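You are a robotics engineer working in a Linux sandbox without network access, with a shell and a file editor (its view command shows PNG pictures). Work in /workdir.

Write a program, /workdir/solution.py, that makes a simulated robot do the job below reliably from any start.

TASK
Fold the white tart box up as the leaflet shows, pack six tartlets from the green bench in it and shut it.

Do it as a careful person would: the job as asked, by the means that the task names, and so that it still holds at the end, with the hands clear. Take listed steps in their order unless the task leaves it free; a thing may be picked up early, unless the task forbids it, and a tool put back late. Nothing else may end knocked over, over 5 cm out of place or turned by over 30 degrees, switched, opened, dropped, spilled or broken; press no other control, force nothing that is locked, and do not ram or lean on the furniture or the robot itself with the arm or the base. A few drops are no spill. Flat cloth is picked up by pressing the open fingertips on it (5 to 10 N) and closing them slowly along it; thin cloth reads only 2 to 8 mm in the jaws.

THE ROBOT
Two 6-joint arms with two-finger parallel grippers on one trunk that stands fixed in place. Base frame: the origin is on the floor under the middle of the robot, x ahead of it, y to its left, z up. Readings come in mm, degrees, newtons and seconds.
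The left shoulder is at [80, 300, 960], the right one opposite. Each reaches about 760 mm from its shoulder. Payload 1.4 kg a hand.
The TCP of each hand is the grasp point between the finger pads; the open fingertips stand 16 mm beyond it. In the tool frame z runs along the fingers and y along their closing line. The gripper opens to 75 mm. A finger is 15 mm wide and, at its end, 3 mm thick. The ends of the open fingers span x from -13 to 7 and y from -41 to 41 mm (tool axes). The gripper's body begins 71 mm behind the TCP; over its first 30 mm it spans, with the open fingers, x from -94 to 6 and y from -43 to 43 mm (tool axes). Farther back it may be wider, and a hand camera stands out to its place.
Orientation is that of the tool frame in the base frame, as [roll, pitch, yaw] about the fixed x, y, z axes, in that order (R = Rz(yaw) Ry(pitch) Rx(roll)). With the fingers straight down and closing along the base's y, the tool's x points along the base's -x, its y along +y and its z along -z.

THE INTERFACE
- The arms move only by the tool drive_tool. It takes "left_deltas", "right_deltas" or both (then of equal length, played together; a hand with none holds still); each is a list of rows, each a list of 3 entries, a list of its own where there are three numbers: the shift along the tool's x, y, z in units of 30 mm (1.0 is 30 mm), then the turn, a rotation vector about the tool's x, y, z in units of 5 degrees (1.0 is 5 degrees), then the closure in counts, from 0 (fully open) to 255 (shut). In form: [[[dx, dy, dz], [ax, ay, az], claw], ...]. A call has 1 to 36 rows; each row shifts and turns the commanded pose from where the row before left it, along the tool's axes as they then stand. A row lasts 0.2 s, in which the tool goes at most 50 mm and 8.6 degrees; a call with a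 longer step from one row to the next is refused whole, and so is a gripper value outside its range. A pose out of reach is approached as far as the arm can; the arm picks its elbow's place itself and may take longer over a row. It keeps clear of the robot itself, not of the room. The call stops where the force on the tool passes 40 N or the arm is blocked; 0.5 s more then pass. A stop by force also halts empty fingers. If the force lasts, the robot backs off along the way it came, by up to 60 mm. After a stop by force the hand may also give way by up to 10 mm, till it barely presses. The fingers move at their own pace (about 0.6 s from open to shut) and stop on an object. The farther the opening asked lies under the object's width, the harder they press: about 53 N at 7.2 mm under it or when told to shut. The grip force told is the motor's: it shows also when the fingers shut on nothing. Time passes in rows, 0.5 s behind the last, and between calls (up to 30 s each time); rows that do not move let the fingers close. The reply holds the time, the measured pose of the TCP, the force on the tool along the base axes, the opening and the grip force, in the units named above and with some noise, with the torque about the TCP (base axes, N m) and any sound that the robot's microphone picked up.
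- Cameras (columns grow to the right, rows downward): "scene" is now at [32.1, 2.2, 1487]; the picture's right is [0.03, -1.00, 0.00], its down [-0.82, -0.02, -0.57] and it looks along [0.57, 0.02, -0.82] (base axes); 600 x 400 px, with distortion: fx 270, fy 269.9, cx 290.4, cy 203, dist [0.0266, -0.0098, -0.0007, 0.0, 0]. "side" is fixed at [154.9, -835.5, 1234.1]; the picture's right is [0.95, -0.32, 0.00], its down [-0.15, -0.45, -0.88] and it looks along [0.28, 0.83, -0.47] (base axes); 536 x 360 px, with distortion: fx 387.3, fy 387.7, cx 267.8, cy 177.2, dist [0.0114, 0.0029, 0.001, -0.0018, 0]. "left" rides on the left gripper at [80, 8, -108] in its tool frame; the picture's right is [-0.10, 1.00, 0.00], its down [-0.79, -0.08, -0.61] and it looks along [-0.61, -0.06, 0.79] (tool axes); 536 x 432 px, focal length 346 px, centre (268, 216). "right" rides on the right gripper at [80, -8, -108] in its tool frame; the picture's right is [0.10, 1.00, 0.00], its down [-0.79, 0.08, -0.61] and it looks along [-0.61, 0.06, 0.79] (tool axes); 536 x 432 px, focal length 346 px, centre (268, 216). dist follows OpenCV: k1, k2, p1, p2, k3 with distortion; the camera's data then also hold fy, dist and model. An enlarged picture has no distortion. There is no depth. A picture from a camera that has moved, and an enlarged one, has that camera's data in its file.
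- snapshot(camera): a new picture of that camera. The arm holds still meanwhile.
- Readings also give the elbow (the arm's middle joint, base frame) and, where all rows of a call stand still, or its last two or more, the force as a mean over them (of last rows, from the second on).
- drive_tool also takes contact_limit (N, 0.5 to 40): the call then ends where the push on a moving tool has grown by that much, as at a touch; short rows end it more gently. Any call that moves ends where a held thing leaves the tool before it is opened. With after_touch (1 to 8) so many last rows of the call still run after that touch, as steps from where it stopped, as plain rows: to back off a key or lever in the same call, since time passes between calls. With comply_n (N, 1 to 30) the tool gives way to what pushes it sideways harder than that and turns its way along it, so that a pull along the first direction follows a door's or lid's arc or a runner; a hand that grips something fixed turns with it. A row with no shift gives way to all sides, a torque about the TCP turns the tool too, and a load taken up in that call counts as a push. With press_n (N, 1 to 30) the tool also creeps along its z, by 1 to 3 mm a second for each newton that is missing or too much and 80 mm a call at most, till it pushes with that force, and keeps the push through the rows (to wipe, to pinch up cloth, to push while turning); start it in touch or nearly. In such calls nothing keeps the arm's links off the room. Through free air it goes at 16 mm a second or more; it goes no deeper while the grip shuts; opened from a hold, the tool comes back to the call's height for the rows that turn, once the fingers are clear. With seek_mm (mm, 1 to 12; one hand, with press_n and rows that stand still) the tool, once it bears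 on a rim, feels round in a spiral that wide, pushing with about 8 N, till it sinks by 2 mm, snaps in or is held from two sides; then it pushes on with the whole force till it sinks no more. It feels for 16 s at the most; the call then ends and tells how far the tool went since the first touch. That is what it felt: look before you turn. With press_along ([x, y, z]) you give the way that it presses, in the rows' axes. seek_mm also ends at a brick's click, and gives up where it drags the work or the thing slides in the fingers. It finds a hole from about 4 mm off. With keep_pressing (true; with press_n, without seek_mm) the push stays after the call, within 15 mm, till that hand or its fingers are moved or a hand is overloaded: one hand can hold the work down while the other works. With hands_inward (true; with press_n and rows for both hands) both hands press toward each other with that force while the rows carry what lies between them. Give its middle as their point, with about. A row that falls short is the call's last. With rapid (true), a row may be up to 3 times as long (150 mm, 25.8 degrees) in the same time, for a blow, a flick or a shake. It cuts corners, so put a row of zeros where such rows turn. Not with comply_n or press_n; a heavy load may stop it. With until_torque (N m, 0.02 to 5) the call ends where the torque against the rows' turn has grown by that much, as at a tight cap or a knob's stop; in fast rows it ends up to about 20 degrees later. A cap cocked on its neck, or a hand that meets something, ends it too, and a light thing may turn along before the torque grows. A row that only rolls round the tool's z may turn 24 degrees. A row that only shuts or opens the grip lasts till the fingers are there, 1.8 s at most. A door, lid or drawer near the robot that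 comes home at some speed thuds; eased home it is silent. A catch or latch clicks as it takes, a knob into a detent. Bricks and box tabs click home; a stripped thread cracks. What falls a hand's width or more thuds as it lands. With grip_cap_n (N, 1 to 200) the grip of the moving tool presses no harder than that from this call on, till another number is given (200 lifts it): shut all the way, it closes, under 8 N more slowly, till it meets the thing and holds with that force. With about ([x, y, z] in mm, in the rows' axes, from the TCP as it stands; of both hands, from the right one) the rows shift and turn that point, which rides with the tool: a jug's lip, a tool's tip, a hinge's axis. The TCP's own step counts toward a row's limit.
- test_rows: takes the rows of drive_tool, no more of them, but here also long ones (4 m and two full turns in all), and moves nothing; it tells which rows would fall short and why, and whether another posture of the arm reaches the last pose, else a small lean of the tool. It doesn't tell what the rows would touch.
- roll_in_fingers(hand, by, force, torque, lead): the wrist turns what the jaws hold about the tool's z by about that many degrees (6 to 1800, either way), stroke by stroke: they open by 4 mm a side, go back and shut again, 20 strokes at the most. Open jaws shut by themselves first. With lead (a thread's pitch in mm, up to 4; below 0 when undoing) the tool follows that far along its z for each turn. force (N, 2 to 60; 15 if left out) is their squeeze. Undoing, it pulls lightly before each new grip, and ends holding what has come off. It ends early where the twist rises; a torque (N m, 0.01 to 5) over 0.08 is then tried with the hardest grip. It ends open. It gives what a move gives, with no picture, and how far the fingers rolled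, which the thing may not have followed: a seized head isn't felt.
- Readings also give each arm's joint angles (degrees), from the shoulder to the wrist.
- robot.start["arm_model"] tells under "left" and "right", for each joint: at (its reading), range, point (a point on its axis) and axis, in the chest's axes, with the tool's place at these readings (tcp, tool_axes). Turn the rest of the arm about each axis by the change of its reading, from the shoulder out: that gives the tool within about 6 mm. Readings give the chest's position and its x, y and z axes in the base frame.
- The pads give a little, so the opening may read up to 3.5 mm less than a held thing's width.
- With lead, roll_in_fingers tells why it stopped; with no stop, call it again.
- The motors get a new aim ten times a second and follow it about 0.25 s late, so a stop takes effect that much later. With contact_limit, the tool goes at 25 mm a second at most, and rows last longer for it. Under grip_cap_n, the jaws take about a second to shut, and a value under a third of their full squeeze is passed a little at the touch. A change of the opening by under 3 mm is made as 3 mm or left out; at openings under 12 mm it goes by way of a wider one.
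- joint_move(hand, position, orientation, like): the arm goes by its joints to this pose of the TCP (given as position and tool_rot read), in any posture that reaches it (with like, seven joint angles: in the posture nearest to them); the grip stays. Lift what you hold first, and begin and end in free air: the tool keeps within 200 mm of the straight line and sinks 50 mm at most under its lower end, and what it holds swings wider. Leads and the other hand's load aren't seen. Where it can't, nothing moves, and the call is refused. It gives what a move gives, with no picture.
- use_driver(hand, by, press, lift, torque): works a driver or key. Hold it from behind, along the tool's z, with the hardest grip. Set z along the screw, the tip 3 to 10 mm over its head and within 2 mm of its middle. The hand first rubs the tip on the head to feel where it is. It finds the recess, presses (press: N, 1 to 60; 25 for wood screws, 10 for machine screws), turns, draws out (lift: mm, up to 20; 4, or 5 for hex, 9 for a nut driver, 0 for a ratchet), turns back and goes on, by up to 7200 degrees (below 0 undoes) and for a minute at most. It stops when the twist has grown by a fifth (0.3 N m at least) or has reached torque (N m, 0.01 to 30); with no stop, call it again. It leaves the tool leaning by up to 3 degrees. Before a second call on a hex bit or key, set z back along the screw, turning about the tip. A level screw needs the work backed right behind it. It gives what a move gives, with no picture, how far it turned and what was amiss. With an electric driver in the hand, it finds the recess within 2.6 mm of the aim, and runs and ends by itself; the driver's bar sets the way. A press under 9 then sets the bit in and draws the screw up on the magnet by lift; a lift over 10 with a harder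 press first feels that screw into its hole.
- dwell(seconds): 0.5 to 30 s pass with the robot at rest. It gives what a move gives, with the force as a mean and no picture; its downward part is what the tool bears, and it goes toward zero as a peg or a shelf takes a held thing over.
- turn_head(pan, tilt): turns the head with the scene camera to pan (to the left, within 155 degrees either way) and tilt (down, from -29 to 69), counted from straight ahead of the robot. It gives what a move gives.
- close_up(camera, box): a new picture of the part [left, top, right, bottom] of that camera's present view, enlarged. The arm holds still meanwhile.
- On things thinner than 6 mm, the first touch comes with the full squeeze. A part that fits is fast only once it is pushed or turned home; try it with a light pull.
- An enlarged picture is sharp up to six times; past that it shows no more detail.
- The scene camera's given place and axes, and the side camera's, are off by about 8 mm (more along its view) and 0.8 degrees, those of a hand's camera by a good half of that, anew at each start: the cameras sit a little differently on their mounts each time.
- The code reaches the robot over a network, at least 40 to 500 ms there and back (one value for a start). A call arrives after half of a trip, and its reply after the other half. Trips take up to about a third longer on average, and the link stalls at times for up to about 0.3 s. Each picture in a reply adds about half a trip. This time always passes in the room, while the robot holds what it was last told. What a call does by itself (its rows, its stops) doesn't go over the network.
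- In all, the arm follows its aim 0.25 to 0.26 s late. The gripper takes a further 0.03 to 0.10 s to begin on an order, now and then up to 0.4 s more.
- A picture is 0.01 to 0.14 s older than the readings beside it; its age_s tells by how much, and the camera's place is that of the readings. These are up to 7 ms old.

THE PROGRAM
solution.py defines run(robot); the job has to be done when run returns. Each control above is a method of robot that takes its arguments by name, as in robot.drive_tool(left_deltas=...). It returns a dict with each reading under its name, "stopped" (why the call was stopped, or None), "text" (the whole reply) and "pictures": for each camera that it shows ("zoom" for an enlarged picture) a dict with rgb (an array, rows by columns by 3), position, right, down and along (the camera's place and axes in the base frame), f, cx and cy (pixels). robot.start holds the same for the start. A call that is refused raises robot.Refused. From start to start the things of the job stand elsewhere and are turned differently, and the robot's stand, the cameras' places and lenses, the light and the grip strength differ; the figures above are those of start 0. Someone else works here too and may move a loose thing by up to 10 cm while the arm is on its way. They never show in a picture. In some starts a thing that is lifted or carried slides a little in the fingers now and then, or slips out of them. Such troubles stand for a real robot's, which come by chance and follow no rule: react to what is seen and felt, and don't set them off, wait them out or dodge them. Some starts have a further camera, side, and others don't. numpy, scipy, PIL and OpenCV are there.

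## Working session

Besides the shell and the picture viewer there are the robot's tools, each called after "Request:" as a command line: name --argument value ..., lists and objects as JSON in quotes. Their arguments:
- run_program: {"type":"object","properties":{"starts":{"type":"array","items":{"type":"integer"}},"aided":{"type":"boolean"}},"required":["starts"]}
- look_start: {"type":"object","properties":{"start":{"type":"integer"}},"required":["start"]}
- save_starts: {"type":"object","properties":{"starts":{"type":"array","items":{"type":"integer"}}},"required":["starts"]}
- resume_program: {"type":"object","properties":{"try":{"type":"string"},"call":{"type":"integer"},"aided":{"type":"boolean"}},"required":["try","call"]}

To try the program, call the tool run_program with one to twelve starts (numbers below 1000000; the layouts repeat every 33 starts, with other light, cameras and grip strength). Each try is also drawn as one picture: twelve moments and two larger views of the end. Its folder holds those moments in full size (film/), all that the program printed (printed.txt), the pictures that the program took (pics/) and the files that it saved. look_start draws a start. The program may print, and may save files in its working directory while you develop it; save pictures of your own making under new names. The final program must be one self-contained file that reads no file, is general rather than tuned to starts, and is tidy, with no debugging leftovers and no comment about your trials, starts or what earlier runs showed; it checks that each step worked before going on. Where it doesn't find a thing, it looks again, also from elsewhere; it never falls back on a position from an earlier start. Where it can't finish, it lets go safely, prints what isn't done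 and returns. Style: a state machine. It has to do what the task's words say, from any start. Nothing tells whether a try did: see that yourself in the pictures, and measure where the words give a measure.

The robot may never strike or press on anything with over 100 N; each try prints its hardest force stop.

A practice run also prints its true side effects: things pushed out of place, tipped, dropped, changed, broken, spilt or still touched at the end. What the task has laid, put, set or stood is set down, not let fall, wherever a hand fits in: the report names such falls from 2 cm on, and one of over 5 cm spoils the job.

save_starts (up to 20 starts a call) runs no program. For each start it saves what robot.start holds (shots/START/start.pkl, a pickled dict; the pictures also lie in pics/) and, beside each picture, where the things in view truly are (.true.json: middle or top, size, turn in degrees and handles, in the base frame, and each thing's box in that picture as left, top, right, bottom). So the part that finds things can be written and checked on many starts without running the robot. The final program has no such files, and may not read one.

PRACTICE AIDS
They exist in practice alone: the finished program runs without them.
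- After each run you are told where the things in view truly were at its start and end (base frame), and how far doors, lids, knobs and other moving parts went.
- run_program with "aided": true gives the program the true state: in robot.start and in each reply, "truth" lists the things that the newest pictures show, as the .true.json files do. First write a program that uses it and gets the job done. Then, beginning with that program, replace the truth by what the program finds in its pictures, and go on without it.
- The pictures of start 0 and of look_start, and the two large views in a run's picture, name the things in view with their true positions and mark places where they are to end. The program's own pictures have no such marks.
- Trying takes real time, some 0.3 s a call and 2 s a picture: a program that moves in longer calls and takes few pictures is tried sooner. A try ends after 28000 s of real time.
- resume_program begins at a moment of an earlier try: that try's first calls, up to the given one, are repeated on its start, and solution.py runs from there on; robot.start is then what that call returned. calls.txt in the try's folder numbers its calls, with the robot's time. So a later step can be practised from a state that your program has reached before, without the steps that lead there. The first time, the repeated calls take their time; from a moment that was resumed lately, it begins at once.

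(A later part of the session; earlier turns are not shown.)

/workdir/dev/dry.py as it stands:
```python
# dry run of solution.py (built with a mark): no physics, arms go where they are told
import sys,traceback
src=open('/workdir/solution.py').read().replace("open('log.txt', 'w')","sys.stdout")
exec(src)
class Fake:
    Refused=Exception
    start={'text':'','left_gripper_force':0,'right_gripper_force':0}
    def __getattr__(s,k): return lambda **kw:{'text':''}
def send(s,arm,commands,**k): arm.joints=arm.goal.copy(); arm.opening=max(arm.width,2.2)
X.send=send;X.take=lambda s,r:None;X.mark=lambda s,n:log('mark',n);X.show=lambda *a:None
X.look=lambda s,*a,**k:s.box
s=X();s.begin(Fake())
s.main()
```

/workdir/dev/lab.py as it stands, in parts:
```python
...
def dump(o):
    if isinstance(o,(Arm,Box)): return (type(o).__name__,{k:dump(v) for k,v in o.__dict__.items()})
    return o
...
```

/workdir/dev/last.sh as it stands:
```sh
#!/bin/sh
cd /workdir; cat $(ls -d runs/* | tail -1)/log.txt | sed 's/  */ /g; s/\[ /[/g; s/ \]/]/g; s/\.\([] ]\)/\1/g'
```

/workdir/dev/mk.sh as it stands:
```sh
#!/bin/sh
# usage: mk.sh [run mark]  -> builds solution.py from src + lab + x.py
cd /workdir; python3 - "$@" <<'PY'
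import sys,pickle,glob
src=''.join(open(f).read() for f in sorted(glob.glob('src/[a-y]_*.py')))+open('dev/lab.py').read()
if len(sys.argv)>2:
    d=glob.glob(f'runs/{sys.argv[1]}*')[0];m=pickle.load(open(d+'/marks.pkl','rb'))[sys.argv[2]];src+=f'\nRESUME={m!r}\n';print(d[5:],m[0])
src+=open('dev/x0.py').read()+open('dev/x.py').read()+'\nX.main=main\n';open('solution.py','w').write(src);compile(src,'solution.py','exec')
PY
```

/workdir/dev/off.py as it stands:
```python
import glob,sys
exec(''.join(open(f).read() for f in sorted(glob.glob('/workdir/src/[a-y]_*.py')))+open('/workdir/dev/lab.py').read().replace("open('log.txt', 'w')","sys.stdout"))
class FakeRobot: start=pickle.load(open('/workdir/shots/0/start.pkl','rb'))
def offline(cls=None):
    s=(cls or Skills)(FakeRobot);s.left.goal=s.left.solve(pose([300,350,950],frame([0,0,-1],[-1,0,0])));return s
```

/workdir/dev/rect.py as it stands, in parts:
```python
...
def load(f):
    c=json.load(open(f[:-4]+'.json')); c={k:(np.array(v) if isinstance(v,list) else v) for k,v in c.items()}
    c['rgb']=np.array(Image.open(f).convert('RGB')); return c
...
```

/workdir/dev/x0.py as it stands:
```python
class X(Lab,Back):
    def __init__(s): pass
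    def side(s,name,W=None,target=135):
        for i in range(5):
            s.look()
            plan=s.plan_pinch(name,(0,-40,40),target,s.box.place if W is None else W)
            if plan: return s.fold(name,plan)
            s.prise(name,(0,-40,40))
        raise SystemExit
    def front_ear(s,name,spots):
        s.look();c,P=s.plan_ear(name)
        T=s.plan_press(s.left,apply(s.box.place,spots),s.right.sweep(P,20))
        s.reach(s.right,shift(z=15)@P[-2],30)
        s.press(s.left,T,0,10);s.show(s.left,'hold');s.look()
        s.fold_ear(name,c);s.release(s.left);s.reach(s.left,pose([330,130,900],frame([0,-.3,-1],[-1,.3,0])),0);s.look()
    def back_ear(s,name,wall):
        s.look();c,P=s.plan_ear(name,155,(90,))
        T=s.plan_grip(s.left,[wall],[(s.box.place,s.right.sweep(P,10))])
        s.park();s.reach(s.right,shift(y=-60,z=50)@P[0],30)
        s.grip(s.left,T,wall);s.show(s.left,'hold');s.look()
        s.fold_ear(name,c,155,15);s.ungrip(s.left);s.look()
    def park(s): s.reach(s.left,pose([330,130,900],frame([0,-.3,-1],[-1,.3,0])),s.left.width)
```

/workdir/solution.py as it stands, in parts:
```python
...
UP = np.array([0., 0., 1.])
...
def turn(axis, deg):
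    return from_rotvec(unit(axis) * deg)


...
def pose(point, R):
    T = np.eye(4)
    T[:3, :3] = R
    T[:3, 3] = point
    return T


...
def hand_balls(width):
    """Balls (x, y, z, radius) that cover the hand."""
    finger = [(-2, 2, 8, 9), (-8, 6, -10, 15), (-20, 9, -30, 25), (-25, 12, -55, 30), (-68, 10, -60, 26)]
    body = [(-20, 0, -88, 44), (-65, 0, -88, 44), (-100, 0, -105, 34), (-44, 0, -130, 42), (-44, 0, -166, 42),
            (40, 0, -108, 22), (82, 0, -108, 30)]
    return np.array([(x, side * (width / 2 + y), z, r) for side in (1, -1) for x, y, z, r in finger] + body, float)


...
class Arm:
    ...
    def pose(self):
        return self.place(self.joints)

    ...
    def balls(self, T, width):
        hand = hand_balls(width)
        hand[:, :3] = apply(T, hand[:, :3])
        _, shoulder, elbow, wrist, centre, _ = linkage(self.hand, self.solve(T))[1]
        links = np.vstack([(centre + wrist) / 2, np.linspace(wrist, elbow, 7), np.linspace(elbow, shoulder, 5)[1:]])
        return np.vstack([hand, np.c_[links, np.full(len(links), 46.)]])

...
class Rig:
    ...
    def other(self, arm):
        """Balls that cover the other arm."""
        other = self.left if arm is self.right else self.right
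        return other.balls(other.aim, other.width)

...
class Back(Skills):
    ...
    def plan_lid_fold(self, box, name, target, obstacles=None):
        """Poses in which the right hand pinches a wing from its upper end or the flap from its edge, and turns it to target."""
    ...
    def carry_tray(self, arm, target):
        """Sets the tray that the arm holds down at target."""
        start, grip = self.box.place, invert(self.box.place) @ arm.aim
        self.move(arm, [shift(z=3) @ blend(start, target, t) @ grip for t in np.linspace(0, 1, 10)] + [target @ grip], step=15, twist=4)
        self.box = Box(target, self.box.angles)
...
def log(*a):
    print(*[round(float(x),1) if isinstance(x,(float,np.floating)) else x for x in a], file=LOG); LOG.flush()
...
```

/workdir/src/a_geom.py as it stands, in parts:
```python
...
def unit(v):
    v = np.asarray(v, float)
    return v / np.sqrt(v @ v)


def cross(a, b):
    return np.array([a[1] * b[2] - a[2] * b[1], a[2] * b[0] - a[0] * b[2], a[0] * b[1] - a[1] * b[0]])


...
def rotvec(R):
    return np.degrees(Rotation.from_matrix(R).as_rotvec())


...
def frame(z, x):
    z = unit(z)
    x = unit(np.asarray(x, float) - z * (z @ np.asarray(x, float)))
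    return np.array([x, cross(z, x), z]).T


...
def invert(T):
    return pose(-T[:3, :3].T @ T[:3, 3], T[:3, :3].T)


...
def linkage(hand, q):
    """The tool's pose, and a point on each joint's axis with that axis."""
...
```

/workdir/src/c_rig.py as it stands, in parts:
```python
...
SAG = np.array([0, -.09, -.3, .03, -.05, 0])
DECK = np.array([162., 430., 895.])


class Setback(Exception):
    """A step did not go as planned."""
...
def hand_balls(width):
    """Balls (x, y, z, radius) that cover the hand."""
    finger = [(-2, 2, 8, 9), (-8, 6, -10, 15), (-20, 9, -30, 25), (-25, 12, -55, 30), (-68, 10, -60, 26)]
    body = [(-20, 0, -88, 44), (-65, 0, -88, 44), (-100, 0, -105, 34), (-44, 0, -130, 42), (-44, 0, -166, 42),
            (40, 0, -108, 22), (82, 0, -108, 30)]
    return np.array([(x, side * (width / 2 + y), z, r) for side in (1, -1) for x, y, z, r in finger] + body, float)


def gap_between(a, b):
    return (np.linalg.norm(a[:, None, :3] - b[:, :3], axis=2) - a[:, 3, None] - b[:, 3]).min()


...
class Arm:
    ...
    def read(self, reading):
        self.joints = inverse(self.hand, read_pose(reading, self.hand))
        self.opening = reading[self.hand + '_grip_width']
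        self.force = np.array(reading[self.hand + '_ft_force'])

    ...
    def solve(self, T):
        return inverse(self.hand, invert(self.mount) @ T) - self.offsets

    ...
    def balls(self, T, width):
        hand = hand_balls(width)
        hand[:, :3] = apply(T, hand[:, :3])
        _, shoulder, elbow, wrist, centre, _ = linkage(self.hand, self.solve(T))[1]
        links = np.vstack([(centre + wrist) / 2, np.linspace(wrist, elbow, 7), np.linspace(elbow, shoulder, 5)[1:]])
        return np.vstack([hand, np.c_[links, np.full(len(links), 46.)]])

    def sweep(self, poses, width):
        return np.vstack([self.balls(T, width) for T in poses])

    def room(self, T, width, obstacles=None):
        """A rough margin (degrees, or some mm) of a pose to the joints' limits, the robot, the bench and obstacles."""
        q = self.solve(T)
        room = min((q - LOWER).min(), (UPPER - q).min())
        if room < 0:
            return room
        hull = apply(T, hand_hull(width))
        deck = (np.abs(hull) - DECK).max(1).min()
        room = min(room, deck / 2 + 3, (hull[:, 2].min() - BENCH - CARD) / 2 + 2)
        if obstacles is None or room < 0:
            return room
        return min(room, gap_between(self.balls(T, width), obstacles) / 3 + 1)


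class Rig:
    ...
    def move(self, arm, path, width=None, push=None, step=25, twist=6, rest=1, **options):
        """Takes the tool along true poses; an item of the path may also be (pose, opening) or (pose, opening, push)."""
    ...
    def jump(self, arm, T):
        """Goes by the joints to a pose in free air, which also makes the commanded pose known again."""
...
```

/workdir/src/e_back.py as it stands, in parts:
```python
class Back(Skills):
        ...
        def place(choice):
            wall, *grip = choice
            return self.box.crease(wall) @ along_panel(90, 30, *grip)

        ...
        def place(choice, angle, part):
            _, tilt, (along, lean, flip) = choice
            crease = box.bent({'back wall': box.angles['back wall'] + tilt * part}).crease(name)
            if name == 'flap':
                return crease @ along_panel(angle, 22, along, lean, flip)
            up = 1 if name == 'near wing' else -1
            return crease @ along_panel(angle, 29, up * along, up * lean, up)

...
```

Request:
resume_program --try "072_start0" --call 257 --aided true

```text
start 0: the program ran to its end; ended at 714 s after 48 calls; force stops 0; side effects: tart box front is still touched; tart box inner is still touched; tart box flap is still touched; picture: runs/075_start0/film.png
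truly, at the start (base frame, mm): white tart box middle [441.0, -94.0, 751.0], turned 165.0 degrees; tartlet middle [388.0, 171.0, 760.0], turned -89.0 degrees; white tart box inside top [441.0, -96.0, 753.0], turned 165.0 degrees; tartlet middle [389.0, 295.0, 760.0], turned -41.0 degrees; tartlet middle [580.0, 150.0, 760.0], turned 87.0 degrees; tartlet middle [463.0, 152.0, 760.0], turned -25.0 degrees; tartlet middle [619.0, 256.0, 760.0], turned 123.0 degrees; tartlet middle [482.0, 294.0, 760.0], turned 22.0 degrees; white tart box right side middle [317.0, -60.0, 751.0], turned to 0.0 degrees (shut 90.0, open 0.0); white tart box right back ear middle [290.0, -160.0, 751.0], turned to 0.0 degrees (shut 90.0, open 0.0); white tart box right front ear middle [345.0, 41.0, 751.0], turned to -0.0 degrees (shut 90.0, open 0.0); white tart box back wall middle [414.0, -194.0, 751.0], turned to -0.0 degrees (shut 90.0, open 0.0); white tart box right lid wing middle [273.0, -261.0, 751.0], turned to 0.0 degrees (shut 90.0, open 0.0); white tart box front wall middle [468.0, 6.0, 751.0], turned to -0.0 degrees (shut 90.0, open 0.0); white tart box wall top middle [476.0, 33.0, 751.0], turned to -0.0 degrees (shut 90.0, open 0.0); white tart box inner wall middle [483.0, 59.0, 751.0], turned to -0.0 degrees (shut 90.0, open 0.0)
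truly, at the end (base frame, mm): white tart box middle [414.0, -168.0, 752.0], turned 169.0 degrees; tartlet middle [388.0, 171.0, 760.0], turned -89.0 degrees; white tart box inside top [414.0, -170.0, 754.0], turned 169.0 degrees; tartlet middle [389.0, 295.0, 760.0], turned -41.0 degrees; tartlet middle [580.0, 150.0, 760.0], turned 87.0 degrees; tartlet middle [463.0, 152.0, 760.0], turned -25.0 degrees; tartlet middle [619.0, 256.0, 760.0], turned 123.0 degrees; tartlet middle [482.0, 294.0, 760.0], turned 22.0 degrees; white tart box lid flap middle [372.0, -380.0, 884.0], turned to 110.6 degrees (shut 90.0, open 0.0); white tart box wall top middle [429.0, -95.0, 803.0], turned to 77.4 degrees (shut 90.0, open 0.0); white tart box inner wall middle [428.0, -97.0, 779.0], turned to 102.9 degrees (shut 90.0, open 0.0); white tart box front wall middle [429.0, -91.0, 778.0], turned to 90.2 degrees (shut 90.0, open 0.0); white tart box lid middle [380.0, -341.0, 828.0], turned to 2.2 degrees (shut 90.0, open 0.0); white tart box right lid wing middle [285.0, -313.0, 844.0], turned to 91.0 degrees (shut 90.0, open 0.0); white tart box right side middle [312.0, -148.0, 777.0], turned to 90.2 degrees (shut 90.0, open 0.0); white tart box left lid wing middle [479.0, -351.0, 844.0], turned to 91.0 degrees (shut 90.0, open 0.0)
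truly, parts that move: white tart box right side turns from 90 (shut) to 0 (open) degrees: 0 at the start, 0 to 90.4 on the way, 90.2 at the end; white tart box right back ear turns from 90 (shut) to 0 (open) degrees: 0 at the start, 0 to 89.6 on the way, 89.5 at the end; white tart box right front ear turns from 90 (shut) to 0 (open) degrees: -0 at the start, -0 to -0 on the way, -0 at the end; white tart box back wall turns from 90 (shut) to 0 (open) degrees: -0 at the start, -0 to 39.1 on the way, 38.4 at the end; white tart box right lid wing turns from 90 (shut) to 0 (open) degrees: 0 at the start, 0 to 151.9 on the way, 91 at the end; white tart box front wall turns from 90 (shut) to 0 (open) degrees: -0 at the start, -0 to 90.2 on the way, 90.2 at the end; white tart box wall top turns from 90 (shut) to 0 (open) degrees: -0 at the start, -0 to 79.7 on the way, 77.4 at the end; white tart box inner wall turns from 90 (shut) to 0 (open) degrees: -0 at the start, -0 to 102.9 on the way, 102.9 at the end
```

```bash
cd /workdir; dev/last.sh
```

```text
near wing (0, 0, (38, 82, 1)) 9.2
far wing (0, 0, (38, 82, 1)) 9.2
flap (0, 0, (0, -25, -1)) 10.0
grip ('front wall', 18, 30, 1) 10.9
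look box[367 -204] y181 t0 bw=39
 ~moved [55 44] drive_tool ['carry_tray:978']
look box[421 -160] y126 t15 bw=39
MARK turned 267
far wing (0, 0, (38, 82, 1)) 9.2
in r tips [-128 193 113] [-128 212 89] err [1 -1 0] F [0 3 3] w 30.0 g 0 box[421 -160] y126 t15 bw=39
shut r tips [-128 202 101] err [1 -1 -0] F [-2 3 3] w 1.9 g 52 box[421 -160] y126 t15 bw=39
top r tips [-72 196 110] err [2 1 1] F [-2 -2 5] w 2.2 g 53 box[420 -160] y126 t15 bw=39 fw=151 f=-14
look box[420 -160] y126 t15 bw=39 fw=151 f=-14
look box[421 -160] y126 t15 bw=39 fw=91
near wing (0, 0, (38, 82, 1)) 9.2
in r tips [131 210 91] [131 192 114] err [2 -2 2] F [1 3 3] w 30.0 g 0 box[421 -160] y126 t15 bw=39 fw=91
shut r tips [131 201 101] err [2 -3 2] F [3 4 3] w 2.2 g 53 box[421 -160] y126 t15 bw=39 fw=91
top r tips [70 195 109] err [-0 -1 1] F [-1 -2 5] w 2.2 g 53 box[419 -160] y125 t16 bw=39 nw=151 fw=91 f=-11
look box[419 -160] y125 t16 bw=39 nw=151 fw=91 f=-11
look box[419 -160] y125 t16 bw=39 nw=91 fw=91
MARK wings 296
 ~moved [-10 -10] drive_tool ['carry_tray:978']
look box[409 -170] y168 t1 bw=38 nw=91 fw=91
flap (0, 0, (0, -25, -1)) 10.0
in r tips [1 243 148] [1 261 123] err [0 -1 1] F [-4 7 -1] w 30.0 g 0 box[410 -170] y168 t1 bw=38 nw=91 fw=91
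shut r tips [1 251 137] err [0 -1 1] F [-2 5 -0] w 1.9 g 53 box[410 -170] y168 t1 bw=38 nw=91 fw=91
 !! right hand out of reach, approached as far as the arm can: row 20 (row 20: the arm would meet the other arm; short by 5.0 mm and 6.0 degrees)
FAILED Setback('a row fell short') ['main:1086', 'fold_on_lid:968', 'move:439', 'send:414']
```

```bash
cd /workdir
cat > dev/x.py <<'E'
def main(s):
    L,R=s.left,s.right
    W=pose([410,-170,750],turn(UP,168))
    s.carry_tray(L,W)
    c,P,_=s.plan_lid_fold(s.box,'flap',120,s.other(R))
    A=L.balls(L.aim,3)
    for T in P[-4:]:
        B=R.balls(T,3);D=np.linalg.norm(A[:,None,:3]-B[:,:3],axis=2)-A[:,3,None]-B[:,3];i,j=np.unravel_index(D.argmin(),D.shape);log(D.min(),i,j,A[i],B[j],T[:3,3],T[:3,2],T[:3,0])
    log(L.aim,len(hand_balls(3)))
E
dev/mk.sh 075 wings; python3 dev/dry.py 2>&1 | tail -20
```

```text
075_start0 296
flap (0, 0, (0, -25, -1)) 10.0
76.8 14 14 [356.1 -84.6 962.4  42. ] [ 357.5 -238.6 1008.5   42. ] [ 360.6 -369.8  897.7] [ 0.3 -0.8 -0.6] [-1.  -0.1 -0.3]
59.2 14 14 [356.1 -84.6 962.4  42. ] [ 360.5 -224.9  990.4   42. ] [ 361.1 -367.3  894.5] [ 0.3 -0.8 -0.5] [-1.  -0.2 -0.2]
45.1 14 14 [356.1 -84.6 962.4  42. ] [ 362.9 -213.2  970.8   42. ] [ 361.6 -365.3  891. ] [ 0.2 -0.9 -0.4] [-1.  -0.2 -0.2]
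32.4 14 17 [356.1 -84.6 962.4  42. ] [ 367.5 -201.7  987.9   46. ] [ 361.9 -363.6  887.3] [ 0.2 -0.9 -0.3] [-1.  -0.2 -0.2]
[[ -0.8   0.2   0.5 400.7]
 [  0.2   1.   -0.1 -91.1]
 [ -0.5   0.   -0.9 796.7]
 [  0.    0.    0.    1. ]] 17
```

View /workdir/runs/075_start0/film.png

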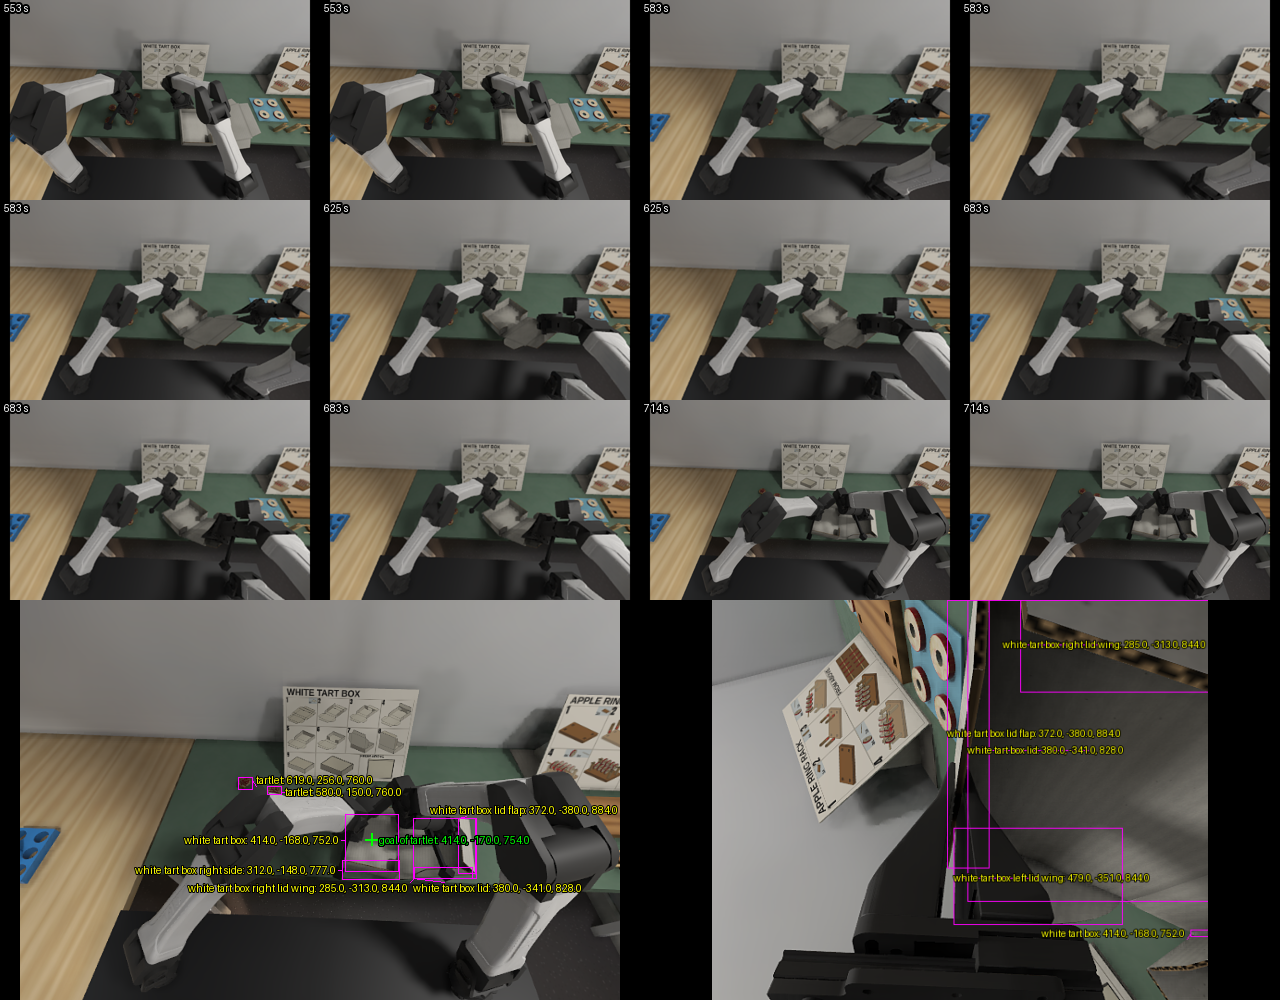

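```bash
cd /workdir; cat > dev/x.py <<'E'
def main(s):
    import re
    L,R=s.left,s.right;rg=np.random.default_rng(1);D=[]
    for a in(L,R): a.offsets=np.zeros(6);a.mount=np.eye(4)
    s.jump(R,pose([380,-380,960],frame([0,0,-1],[-1,0,0])))
    for LT in(pose([400,-60,880],frame([0,-.2,-1],[-1,0,0])),pose([420,-100,870],frame([.3,-.6,-1],[0,1,0])),pose([380,-40,870],frame([.2,-.1,-1],[-.3,-1,0])),pose([430,-120,870],frame([0,-1,-1],[-1,0,0]))):
        if L.room(LT,0)<1: log('skip',L.solve(LT));continue
        s.jump(L,LT);s.move(L,LT,width=3,rest=3);A=L.balls(L.pose,3);n=0
        for it in range(4000):
            if n>=110: break
            q=rg.uniform([-60,-10,30,-85,20,-115],[0,70,150,85,160,115]);T=R.place(q)
            if T[2,2]>.1 or T[2,3]<800 or R.room(T,75)<2 or not -25<gap_between(R.balls(T,75),A)<10: continue
            P=[R.place(q+[k,0,0,0,0,0]) for k in np.linspace(24,0,35)]
            if gap_between(R.balls(P[0],75),A)<70 or min(R.room(p,75) for p in P[::6])<2: continue
            rows=[]
            for a,b in zip([R.command]+P,P):
                st=invert(a)@b;rows.append([(st[:3,3]/30).tolist(),(rotvec(st[:3,:3])/5).tolist(),0])
            try: r=s.robot.test_rows(right_deltas=rows)
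            except s.robot.Refused as e: continue
            n+=1
            if len(D)<2: log(r['text'][:600])
            D.append((L.joints.copy(),[R.solve(p) for p in P],r['text']))
    pickle.dump(D,open('gap.pkl','wb'));log(len(D))
E
dev/mk.sh
```

```text
(no output)
```

Request:
run_program --starts '[0]' --aided true

```text
start 0: the program ran to its end; ended at 19 s after 9 calls; force stops 0; side effects: none; picture: runs/076_start0/film.png
truly, at the start (base frame, mm): white tart box middle [441.0, -94.0, 751.0], turned 165.0 degrees; tartlet middle [388.0, 171.0, 760.0], turned -89.0 degrees; white tart box inside top [441.0, -96.0, 753.0], turned 165.0 degrees; tartlet middle [389.0, 295.0, 760.0], turned -41.0 degrees; tartlet middle [580.0, 150.0, 760.0], turned 87.0 degrees; tartlet middle [463.0, 152.0, 760.0], turned -25.0 degrees; tartlet middle [619.0, 256.0, 760.0], turned 123.0 degrees; tartlet middle [482.0, 294.0, 760.0], turned 22.0 degrees; white tart box right side middle [317.0, -60.0, 751.0], turned to 0.0 degrees (shut 90.0, open 0.0); white tart box right back ear middle [290.0, -160.0, 751.0], turned to 0.0 degrees (shut 90.0, open 0.0); white tart box right front ear middle [345.0, 41.0, 751.0], turned to -0.0 degrees (shut 90.0, open 0.0); white tart box back wall middle [414.0, -194.0, 751.0], turned to -0.0 degrees (shut 90.0, open 0.0); white tart box right lid wing middle [273.0, -261.0, 751.0], turned to 0.0 degrees (shut 90.0, open 0.0); white tart box front wall middle [468.0, 6.0, 751.0], turned to -0.0 degrees (shut 90.0, open 0.0); white tart box wall top middle [476.0, 33.0, 751.0], turned to -0.0 degrees (shut 90.0, open 0.0); white tart box inner wall middle [483.0, 59.0, 751.0], turned to -0.0 degrees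 (shut 90.0, open 0.0)
truly, at the end (base frame, mm): white tart box middle [441.0, -94.0, 751.0], turned 165.0 degrees; tartlet middle [388.0, 171.0, 760.0], turned -89.0 degrees; white tart box inside top [441.0, -96.0, 753.0], turned 165.0 degrees; tartlet middle [389.0, 295.0, 760.0], turned -41.0 degrees; tartlet middle [580.0, 150.0, 760.0], turned 87.0 degrees; tartlet middle [463.0, 152.0, 760.0], turned -25.0 degrees; tartlet middle [619.0, 256.0, 760.0], turned 123.0 degrees; tartlet middle [482.0, 294.0, 760.0], turned 22.0 degrees; white tart box back wall middle [414.0, -194.0, 751.0], turned to -0.0 degrees (shut 90.0, open 0.0); white tart box right side middle [317.0, -60.0, 751.0], turned to 0.0 degrees (shut 90.0, open 0.0); white tart box right back ear middle [290.0, -160.0, 751.0], turned to 0.0 degrees (shut 90.0, open 0.0); white tart box front wall middle [468.0, 6.0, 751.0], turned to -0.0 degrees (shut 90.0, open 0.0); white tart box left side middle [565.0, -128.0, 751.0], turned to 0.0 degrees (shut 90.0, open 0.0); white tart box left back ear middle [538.0, -227.0, 751.0], turned to 0.0 degrees (shut 90.0, open 0.0); white tart box lid middle [388.0, -289.0, 751.0], turned to -0.0 degrees (shut 90.0, open 0.0); white tart box wall top middle [476.0, 33.0, 751.0], turned to -0.0 degrees (shut 90.0, open 0.0)
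truly, parts that move: white tart box right side turns from 90 (shut) to 0 (open) degrees: 0 at the start, 0 to 0 on the way, 0 at the end; white tart box right back ear turns from 90 (shut) to 0 (open) degrees: 0 at the start, 0 to 0 on the way, 0 at the end; white tart box right front ear turns from 90 (shut) to 0 (open) degrees: -0 at the start, -0 to -0 on the way, -0 at the end; white tart box back wall turns from 90 (shut) to 0 (open) degrees: -0 at the start, -0 to -0 on the way, -0 at the end; white tart box right lid wing turns from 90 (shut) to 0 (open) degrees: 0 at the start, 0 to 0 on the way, 0 at the end; white tart box front wall turns from 90 (shut) to 0 (open) degrees: -0 at the start, -0 to -0 on the way, -0 at the end; white tart box wall top turns from 90 (shut) to 0 (open) degrees: -0 at the start, -0 to -0 on the way, -0 at the end; white tart box inner wall turns from 90 (shut) to 0 (open) degrees: -0 at the start, -0 to -0 on the way, -0 at the end
```

```bash
cd /workdir; dev/last.sh
```

```text
0
```

```bash
cd /workdir; sed -i 's/except s.robot.Refused as e: continue/except s.robot.Refused as e:\n                if it<300: log(str(e)[:200])\n                continue/' dev/x.py; cat > dev/t.py <<'E'
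exec(open('/workdir/dev/off.py').read())
s=offline(Back);L,R=s.left,s.right;rg=np.random.default_rng(1)
A=L.balls(pose([400,-60,880],frame([0,-.2,-1],[-1,0,0])),3);c=[0,0,0,0]
for it in range(4000):
    q=rg.uniform([-60,-10,30,-85,20,-115],[0,70,150,85,160,115]);T=R.place(q)
    if T[2,2]>.1 or T[2,3]<800 or R.room(T,75)<2: continue
    c[0]+=1
    if not -25<gap_between(R.balls(T,75),A)<10: continue
    c[1]+=1
print(c,R.solve(pose([400,-100,900],frame([0,0,-1],[-1,0,0]))))
E
python3 dev/t.py
```

```text
[1941, 0, 0, 0] [27.5 37.9 72.2 69.9 90.  27.5]
```

```bash
cd /workdir; sed -i 's/\[-60,-10,30,-85,20,-115\],\[0,70,150/[0,-10,30,-85,20,-115],[65,70,150/; s/np.linspace(24,0,35)/np.linspace(-24,0,35)/' dev/x.py; dev/mk.sh
```

```text
(no output)
```

Request:
run_program --starts '[0]' --aided true

```text
start 0: the program ran to its end; ended at 105 s after 449 calls; force stops 0; side effects: none; picture: runs/077_start0/film.png
truly, at the start (base frame, mm): white tart box middle [441.0, -94.0, 751.0], turned 165.0 degrees; tartlet middle [388.0, 171.0, 760.0], turned -89.0 degrees; white tart box inside top [441.0, -96.0, 753.0], turned 165.0 degrees; tartlet middle [389.0, 295.0, 760.0], turned -41.0 degrees; tartlet middle [580.0, 150.0, 760.0], turned 87.0 degrees; tartlet middle [463.0, 152.0, 760.0], turned -25.0 degrees; tartlet middle [619.0, 256.0, 760.0], turned 123.0 degrees; tartlet middle [482.0, 294.0, 760.0], turned 22.0 degrees; white tart box right side middle [317.0, -60.0, 751.0], turned to 0.0 degrees (shut 90.0, open 0.0); white tart box right back ear middle [290.0, -160.0, 751.0], turned to 0.0 degrees (shut 90.0, open 0.0); white tart box right front ear middle [345.0, 41.0, 751.0], turned to -0.0 degrees (shut 90.0, open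 0.0); white tart box back wall middle [414.0, -194.0, 751.0], turned to -0.0 degrees (shut 90.0, open 0.0); white tart box right lid wing middle [273.0, -261.0, 751.0], turned to 0.0 degrees (shut 90.0, open 0.0); white tart box front wall middle [468.0, 6.0, 751.0], turned to -0.0 degrees (shut 90.0, open 0.0); white tart box wall top middle [476.0, 33.0, 751.0], turned to -0.0 degrees (shut 90.0, open 0.0); white tart box inner wall middle [483.0, 59.0, 751.0], turned to -0.0 degrees (shut 90.0, open 0.0)
truly, at the end (base frame, mm): white tart box middle [441.0, -94.0, 751.0], turned 165.0 degrees; tartlet middle [388.0, 171.0, 760.0], turned -89.0 degrees; white tart box inside top [441.0, -96.0, 753.0], turned 165.0 degrees; tartlet middle [389.0, 295.0, 760.0], turned -41.0 degrees; tartlet middle [580.0, 150.0, 760.0], turned 87.0 degrees; tartlet middle [463.0, 152.0, 760.0], turned -25.0 degrees; tartlet middle [619.0, 256.0, 760.0], turned 123.0 degrees; tartlet middle [482.0, 294.0, 760.0], turned 22.0 degrees; white tart box back wall middle [414.0, -194.0, 751.0], turned to -0.0 degrees (shut 90.0, open 0.0); white tart box right side middle [317.0, -60.0, 751.0], turned to 0.0 degrees (shut 90.0, open 0.0); white tart box right back ear middle [290.0, -160.0, 751.0], turned to 0.0 degrees (shut 90.0, open 0.0); white tart box front wall middle [468.0, 6.0, 751.0], turned to -0.0 degrees (shut 90.0, open 0.0); white tart box left side middle [565.0, -128.0, 751.0], turned to 0.0 degrees (shut 90.0, open 0.0); white tart box left back ear middle [538.0, -227.0, 751.0], turned to 0.0 degrees (shut 90.0, open 0.0); white tart box lid middle [388.0, -289.0, 751.0], turned to -0.0 degrees (shut 90.0, open 0.0); white tart box wall top middle [476.0, 33.0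, 751.0], turned to -0.0 degrees (shut 90.0, open 0.0)
truly, parts that move: white tart box right side turns from 90 (shut) to 0 (open) degrees: 0 at the start, 0 to 0 on the way, 0 at the end; white tart box right back ear turns from 90 (shut) to 0 (open) degrees: 0 at the start, 0 to 0 on the way, 0 at the end; white tart box right front ear turns from 90 (shut) to 0 (open) degrees: -0 at the start, -0 to -0 on the way, -0 at the end; white tart box back wall turns from 90 (shut) to 0 (open) degrees: -0 at the start, -0 to -0 on the way, -0 at the end; white tart box right lid wing turns from 90 (shut) to 0 (open) degrees: 0 at the start, 0 to 0 on the way, 0 at the end; white tart box front wall turns from 90 (shut) to 0 (open) degrees: -0 at the start, -0 to -0 on the way, -0 at the end; white tart box wall top turns from 90 (shut) to 0 (open) degrees: -0 at the start, -0 to -0 on the way, -0 at the end; white tart box inner wall turns from 90 (shut) to 0 (open) degrees: -0 at the start, -0 to -0 on the way, -0 at the end
```

```bash
cd /workdir; dev/last.sh | head -30
```

```text
 !! right hand would fall short: row 30, 31, 32, 33, 34, 35 (row 30: the arm would meet the other arm; short by 6.0 mm and 1.0 degrees; no clear posture reaches the
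right hand would fall short: row 30, 31, 32, 33, 34, 35 (row 30: the arm would meet the other arm; short by 6.0 mm and 1.0 degrees; no clear posture reaches the last pose from here; it does with the tool turned by [14.0, -4.0, 1.0] degrees about the base axes)
every row is in reach
 !! right hand would fall short: row 28, 29, 30, 31, 32, 33, 34, 35 (row 28: the arm would meet the other arm; short by 6.0 mm and 1.0 degrees; no clear posture rea
 !! right hand would fall short: row 33, 34, 35 (row 33: the arm would meet the other arm; short by 4.0 mm and 0.0 degrees; no clear posture reaches the last pose f
 !! right hand would fall short: row 26, 27, 28, 29, 30, 31, 32, 33, 34, 35 (row 26: the arm would meet the other arm; short by 10.0 mm and 1.0 degrees; no clear po
 !! right hand would fall short: row 30, 31, 32, 33, 34, 35 (row 30: the arm would meet the other arm; short by 5.0 mm and 0.0 degrees; no clear posture reaches the
 !! right hand would fall short: row 28, 29, 30, 31, 32, 33, 34, 35 (row 28: the arm would meet the other arm; short by 4.0 mm and 0.0 degrees; no clear posture rea
 !! right hand would fall short: row 27, 28, 29, 30, 31, 32, 33, 34, 35 (row 27: the arm would meet the other arm; short by 4.0 mm and 1.0 degrees; no clear posture
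 !! right hand would fall short: row 35 (row 35: the arm would meet the other arm; short by 7.0 mm and 1.0 degrees; no clear posture reaches the last pose from here
 !! right hand would fall short: row 26, 27, 28, 29, 30, 31, 32, 33, 34, 35 (row 26: the arm would meet the other arm; short by 9.0 mm and 1.0 degrees; no clear pos
 !! right hand would fall short: row 31, 32, 33, 34, 35 (row 31: the arm would meet the other arm; short by 8.0 mm and 1.0 degrees; no clear posture reaches the las
 !! right hand would fall short: row 17, 18, 19, 20, 21, 22, 23, 24, 25, 26, 27, 28, 29, 30, 31, 32, 33, 34, 35 (row 17: the arm would meet the other arm; short by 
 !! right hand would fall short: row 32, 33, 34, 35 (row 32: the arm would meet the other arm; short by 8.0 mm and 1.0 degrees; no clear posture reaches the last po
 !! right hand would fall short: row 34, 35 (row 34: the arm would meet the other arm; short by 7.0 mm and 1.0 degrees; no clear posture reaches the last pose from 
 !! right hand would fall short: row 27, 28, 29, 30, 31, 32, 33, 34, 35 (row 27: the arm would meet the other arm; short by 8.0 mm and 1.0 degrees; no clear posture
 !! right hand would fall short: row 1 (row 1: joint 4 at its end (1 is at the shoulder); short by 188.0 mm and 63.0 degrees; another posture of the arm reaches the
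 !! right hand would fall short: row 34, 35 (row 34: the arm would meet the other arm; short by 5.0 mm and 0.0 degrees; no clear posture reaches the last pose from 
 !! right hand would fall short: row 35 (row 35: the arm would meet the other arm; short by 7.0 mm and 1.0 degrees; no clear posture reaches the last pose from here
 !! right hand would fall short: row 33, 34, 35 (row 33: the arm would meet the other arm; short by 4.0 mm and 0.0 degrees; no clear posture reaches the last pose f
 !! right hand would fall short: row 33, 34, 35 (row 33: the arm would meet the other arm; short by 4.0 mm and 0.0 degrees; no clear posture reaches the last pose f
 !! right hand would fall short: row 19, 20, 21, 22, 23, 24, 25, 26, 27, 28, 29, 30, 31, 32, 33, 34, 35 (row 19: the arm would meet the other arm; short by 4.0 mm a
 !! right hand would fall short: row 35 (row 35: the arm would meet the other arm; short by 8.0 mm and 1.0 degrees; no clear posture reaches the last pose from here
 !! right hand would fall short: row 1 (row 1: joint 4 at its end (1 is at the shoulder); short by 81.0 mm and 90.0 degrees; another posture of the arm reaches the 
 !! right hand would fall short: row 27, 28, 29, 30, 31, 32, 33, 34, 35 (row 27: the arm would meet the other arm; short by 4.0 mm and 0.0 degrees; no clear posture
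 !! right hand would fall short: row 35 (row 35: the arm would meet the other arm; short by 5.0 mm and 1.0 degrees; no clear posture reaches the last pose from here
 !! right hand would fall short: row 29, 30, 31, 32, 33, 34, 35 (row 29: the arm would meet the other arm; short by 9.0 mm and 1.0 degrees; no clear posture reaches
 !! right hand would fall short: row 31, 32, 33, 34, 35 (row 31: the arm would meet the other arm; short by 7.0 mm and 1.0 degrees; no clear posture reaches the las
 !! right hand would fall short: row 23, 24, 25, 26, 27, 28, 29, 30, 31, 32, 33, 34, 35 (row 23: the arm would meet the other arm; short by 5.0 mm and 1.0 degrees; 
 !! right hand would fall short: row 27, 28, 29, 30, 31, 32, 33, 34, 35 (row 27: the arm would meet the other arm; short by 9.0 mm and 1.0 degrees; no clear posture
```

```bash
cd /workdir; cat > dev/gapfit.py <<'E'
exec(open('/workdir/dev/off.py').read())
import re
s=offline(Back);L,R=s.left,s.right
for a in(L,R): a.offsets=np.zeros(6);a.mount=np.eye(4)
D=pickle.load(open('runs/077_start0/gap.pkl','rb'));S=[]
for ql,P,t in D:
    m=re.search(r'\(row (\d+): ([^;]*)',t)
    if m and 'other arm' in m[2] and int(m[1])>2: S.append((ql,P[int(m[1])-2],1))
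    elif not m: S.append((ql,P[-1],0))
def gaps(wl=3,wr=75):
    out=[]
    for ql,q,hit in S:
        A=L.balls(L.place(ql),wl);B=R.balls(R.place(q),wr)
        G=np.linalg.norm(A[:,None,:3]-B[:,:3],axis=2)-A[:,3,None]-B[:,3];out.append((G.min(),*np.unravel_index(G.argmin(),G.shape),hit))
    return np.array(out)
if __name__=='__main__':
  g=gaps();h=g[g[:,3]==1]
  print(len(h),len(g),np.percentile(h[:,0],[0,5,25,50,75,95,100]),np.percentile(g[g[:,3]==0,0],[0,25,50,100]))
  for k in range(29):
    m=(h[:,1]==k)|(h[:,2]==k)
    if m.sum(): print(k,m.sum(),np.percentile(h[m,0],[0,50,90,100]).round())
E
python3 dev/gapfit.py
```

```text
195 420 [-27.5 -15.1  -1.3   7.3  22.3  41.3  58. ] [-24.8 -12.4  -4.   10. ]
0 11 [-21.  15.  36.  56.]
1 2 [-6.  1.  6.  8.]
2 9 [ 2. 32. 41. 42.]
3 14 [-21.   7.  17.  39.]
4 17 [-28.   1.  27.  44.]
5 7 [-3.  2. 24. 43.]
6 2 [ 9. 10. 12. 12.]
7 5 [-17.  -6.   6.   9.]
8 9 [-24.  -0.  18.  56.]
9 4 [-2.  9. 24. 29.]
10 3 [ 7. 14. 20. 21.]
11 6 [ 8. 12. 30. 43.]
12 65 [-24.   9.  38.  56.]
13 7 [-1. 19. 34. 44.]
14 22 [-9. 13. 35. 58.]
15 3 [-6. -6. -3. -3.]
16 52 [-28.   4.  32.  58.]
17 34 [-18.  22.  39.  44.]
18 61 [-17.   3.  33.  51.]
19 22 [-14.   4.  43.  44.]
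20 12 [-8.  1. 29. 35.]
21 9 [-8.  5. 16. 33.]
22 10 [-13.   1.  15.  39.]
```

```bash
cd /workdir; cat > dev/gapfit2.py <<'E'
__name__='x'
exec(open('/workdir/dev/gapfit.py').read())
def frames(hand,q):
    T,p,ax=linkage(hand,q);al=unit(p[4]-p[3]);side=ax[3];fo=unit(p[2]-p[3])
    return T,pose(p[3],np.array([al,side,cross(al,side)]).T),pose(p[3],np.array([fo,side,cross(fo,side)]).T)
FL=np.array([frames('left',a) for a,b,h in S]);FR=np.array([frames('right',b) for a,b,h in S]);H=np.array([h for a,b,h in S])
# frame, x, z, r, follows opening
B0=np.array([(0,-2,4,14,1),(0,-15,-30,28,1),(0,-55,-55,30,1),(0,-20,-88,46,0),(0,-80,-100,46,0),(0,-44,-140,45,0),(0,-44,-170,45,0),(0,40,-108,22,0),(0,82,-108,32,0),
 (1,74,30,45,0),(1,74,-30,45,0),(1,35,0,50,0),(1,0,0,50,0),(2,50,0,48,0),(2,110,0,48,0),(2,170,0,48,0),(2,240,0,48,0)],float)
idx=np.r_[np.arange(len(B0)),np.where(B0[:,4])[0]];sg=np.r_[B0[:,4],-B0[B0[:,4]>0,4]]
def G(x,soft=3):
    b=x.reshape(-1,3)[idx];k=B0[idx,0].astype(int)
    def W(F,w): return np.einsum('nkij,kj->nki',F[:,k,:3],np.c_[b[:,0],sg*w/2,b[:,1],np.ones(len(b))])
    d=np.linalg.norm(W(FL,3)[:,:,None]-W(FR,75)[:,None],axis=3)-b[:,2,None]-b[:,2]
    d=d.reshape(len(d),-1);m=d.min(1)
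    return m-soft*np.log(np.exp(-(d-m[:,None])/soft).sum(1)) if soft else m
x0=B0[:,1:4].ravel()
def res(x):
    g=G(x,1.5);r=np.where(H,g,np.minimum(g,0));r=np.where(H*(g>0),1.6*r,r)
    return np.r_[r,(x-x0)*.25]
x=least_squares(res,x0,loss='soft_l1',f_scale=8,max_nfev=40).x
g=G(x,0);print(np.percentile(g[H==1],[0,5,25,50,75,95,99,100]),np.percentile(g[H==0],[0,5,25,50]));print(np.c_[B0[:,0],x.reshape(-1,3).round()])
E
time python3 dev/gapfit2.py
```

```text
[-17.3 -10.7  -4.6  -1.    3.    8.9  15.4  16.6] [-17.5  -6.8   2.4  10.7]
[[   0.    2.    8.    7.]
 [   0.  -12.  -29.   18.]
 [   0.  -59.  -73.   33.]
 [   0.  -27.  -84.   33.]
 [   0.  -67.  -88.   42.]
 [   0.  -41. -130.   28.]
 [   0.  -42. -169.   24.]
 [   0.   32. -125.    9.]
 [   0.   91. -121.   12.]
 [   1.   68.   76.   33.]
 [   1.   73.  -15.   14.]
 [   1.   76.   27.   36.]
 [   1.    1.    2.   54.]
 [   2.   76.  -50.   28.]
 [   2.   89.    4.   23.]
 [   2.  169.  -53.   64.]
 [   2.  240.   -0.   48.]]
real	0m18.816s
user	0m15.513s
sys	0m6.386s
```

```bash
cd /workdir; python3 - <<'E'
p='/workdir/src/c_rig.py';t=open(p).read()
i=t.index("    finger = [(-2, 2, 8, 9)");j=t.index("    return np.array([(x, side * (width / 2 + y), z, r)")
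t=t[:i]+'''    finger = [(-2, 2, 8, 9), (-6, 3, -10, 13), (-14, 3, -30, 19), (-30, 3, -48, 22), (-59, 0, -73, 33)]
    body = [(-25, 0, -86, 38), (-67, 0, -88, 43), (-42, 0, -130, 31), (-42, 0, -169, 28), (35, 0, -122, 14), (85, 0, -114, 24)]
'''+t[j:]
i=t.index("        _, shoulder, elbow, wrist, centre, _ = linkage");j=t.index("    def sweep(")
t=t[:i]+'''        _, (_, shoulder, elbow, wrist, centre, _), axes = linkage(self.hand, self.solve(T))
        links = [[*(wrist + a * unit(end - wrist) + b * cross(unit(end - wrist), axes[3])), radius]
                 for end, balls in ((centre, WRIST_BALLS), (elbow, FOREARM_BALLS)) for a, b, radius in balls]
        return np.vstack([hand, links, np.c_[np.linspace(elbow, shoulder, 4), np.full(4, 50.)]])

'''+t[j:]
t=t.replace("DECK = np.array([162., 430., 895.])\n","DECK = np.array([162., 430., 895.])\nWRIST_BALLS = [(68, 76, 35), (76, 27, 37), (0, 0, 54)]\nFOREARM_BALLS = [(70, -45, 32), (85, 0, 28), (120, -45, 40), (170, -50, 60)]\n")
t=t.replace("gap_between(self.balls(T, width), obstacles) / 3 + 1)","gap_between(self.balls(T, width), obstacles) / 3)")
open(p,'w').write(t)
E
python3 dev/gapfit.py | head -1
```

```text
195 420 [-21.9 -14.6  -9.   -4.4  -0.3   7.4  15.6] [-22.3  -4.2   3.3  35.4]
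```

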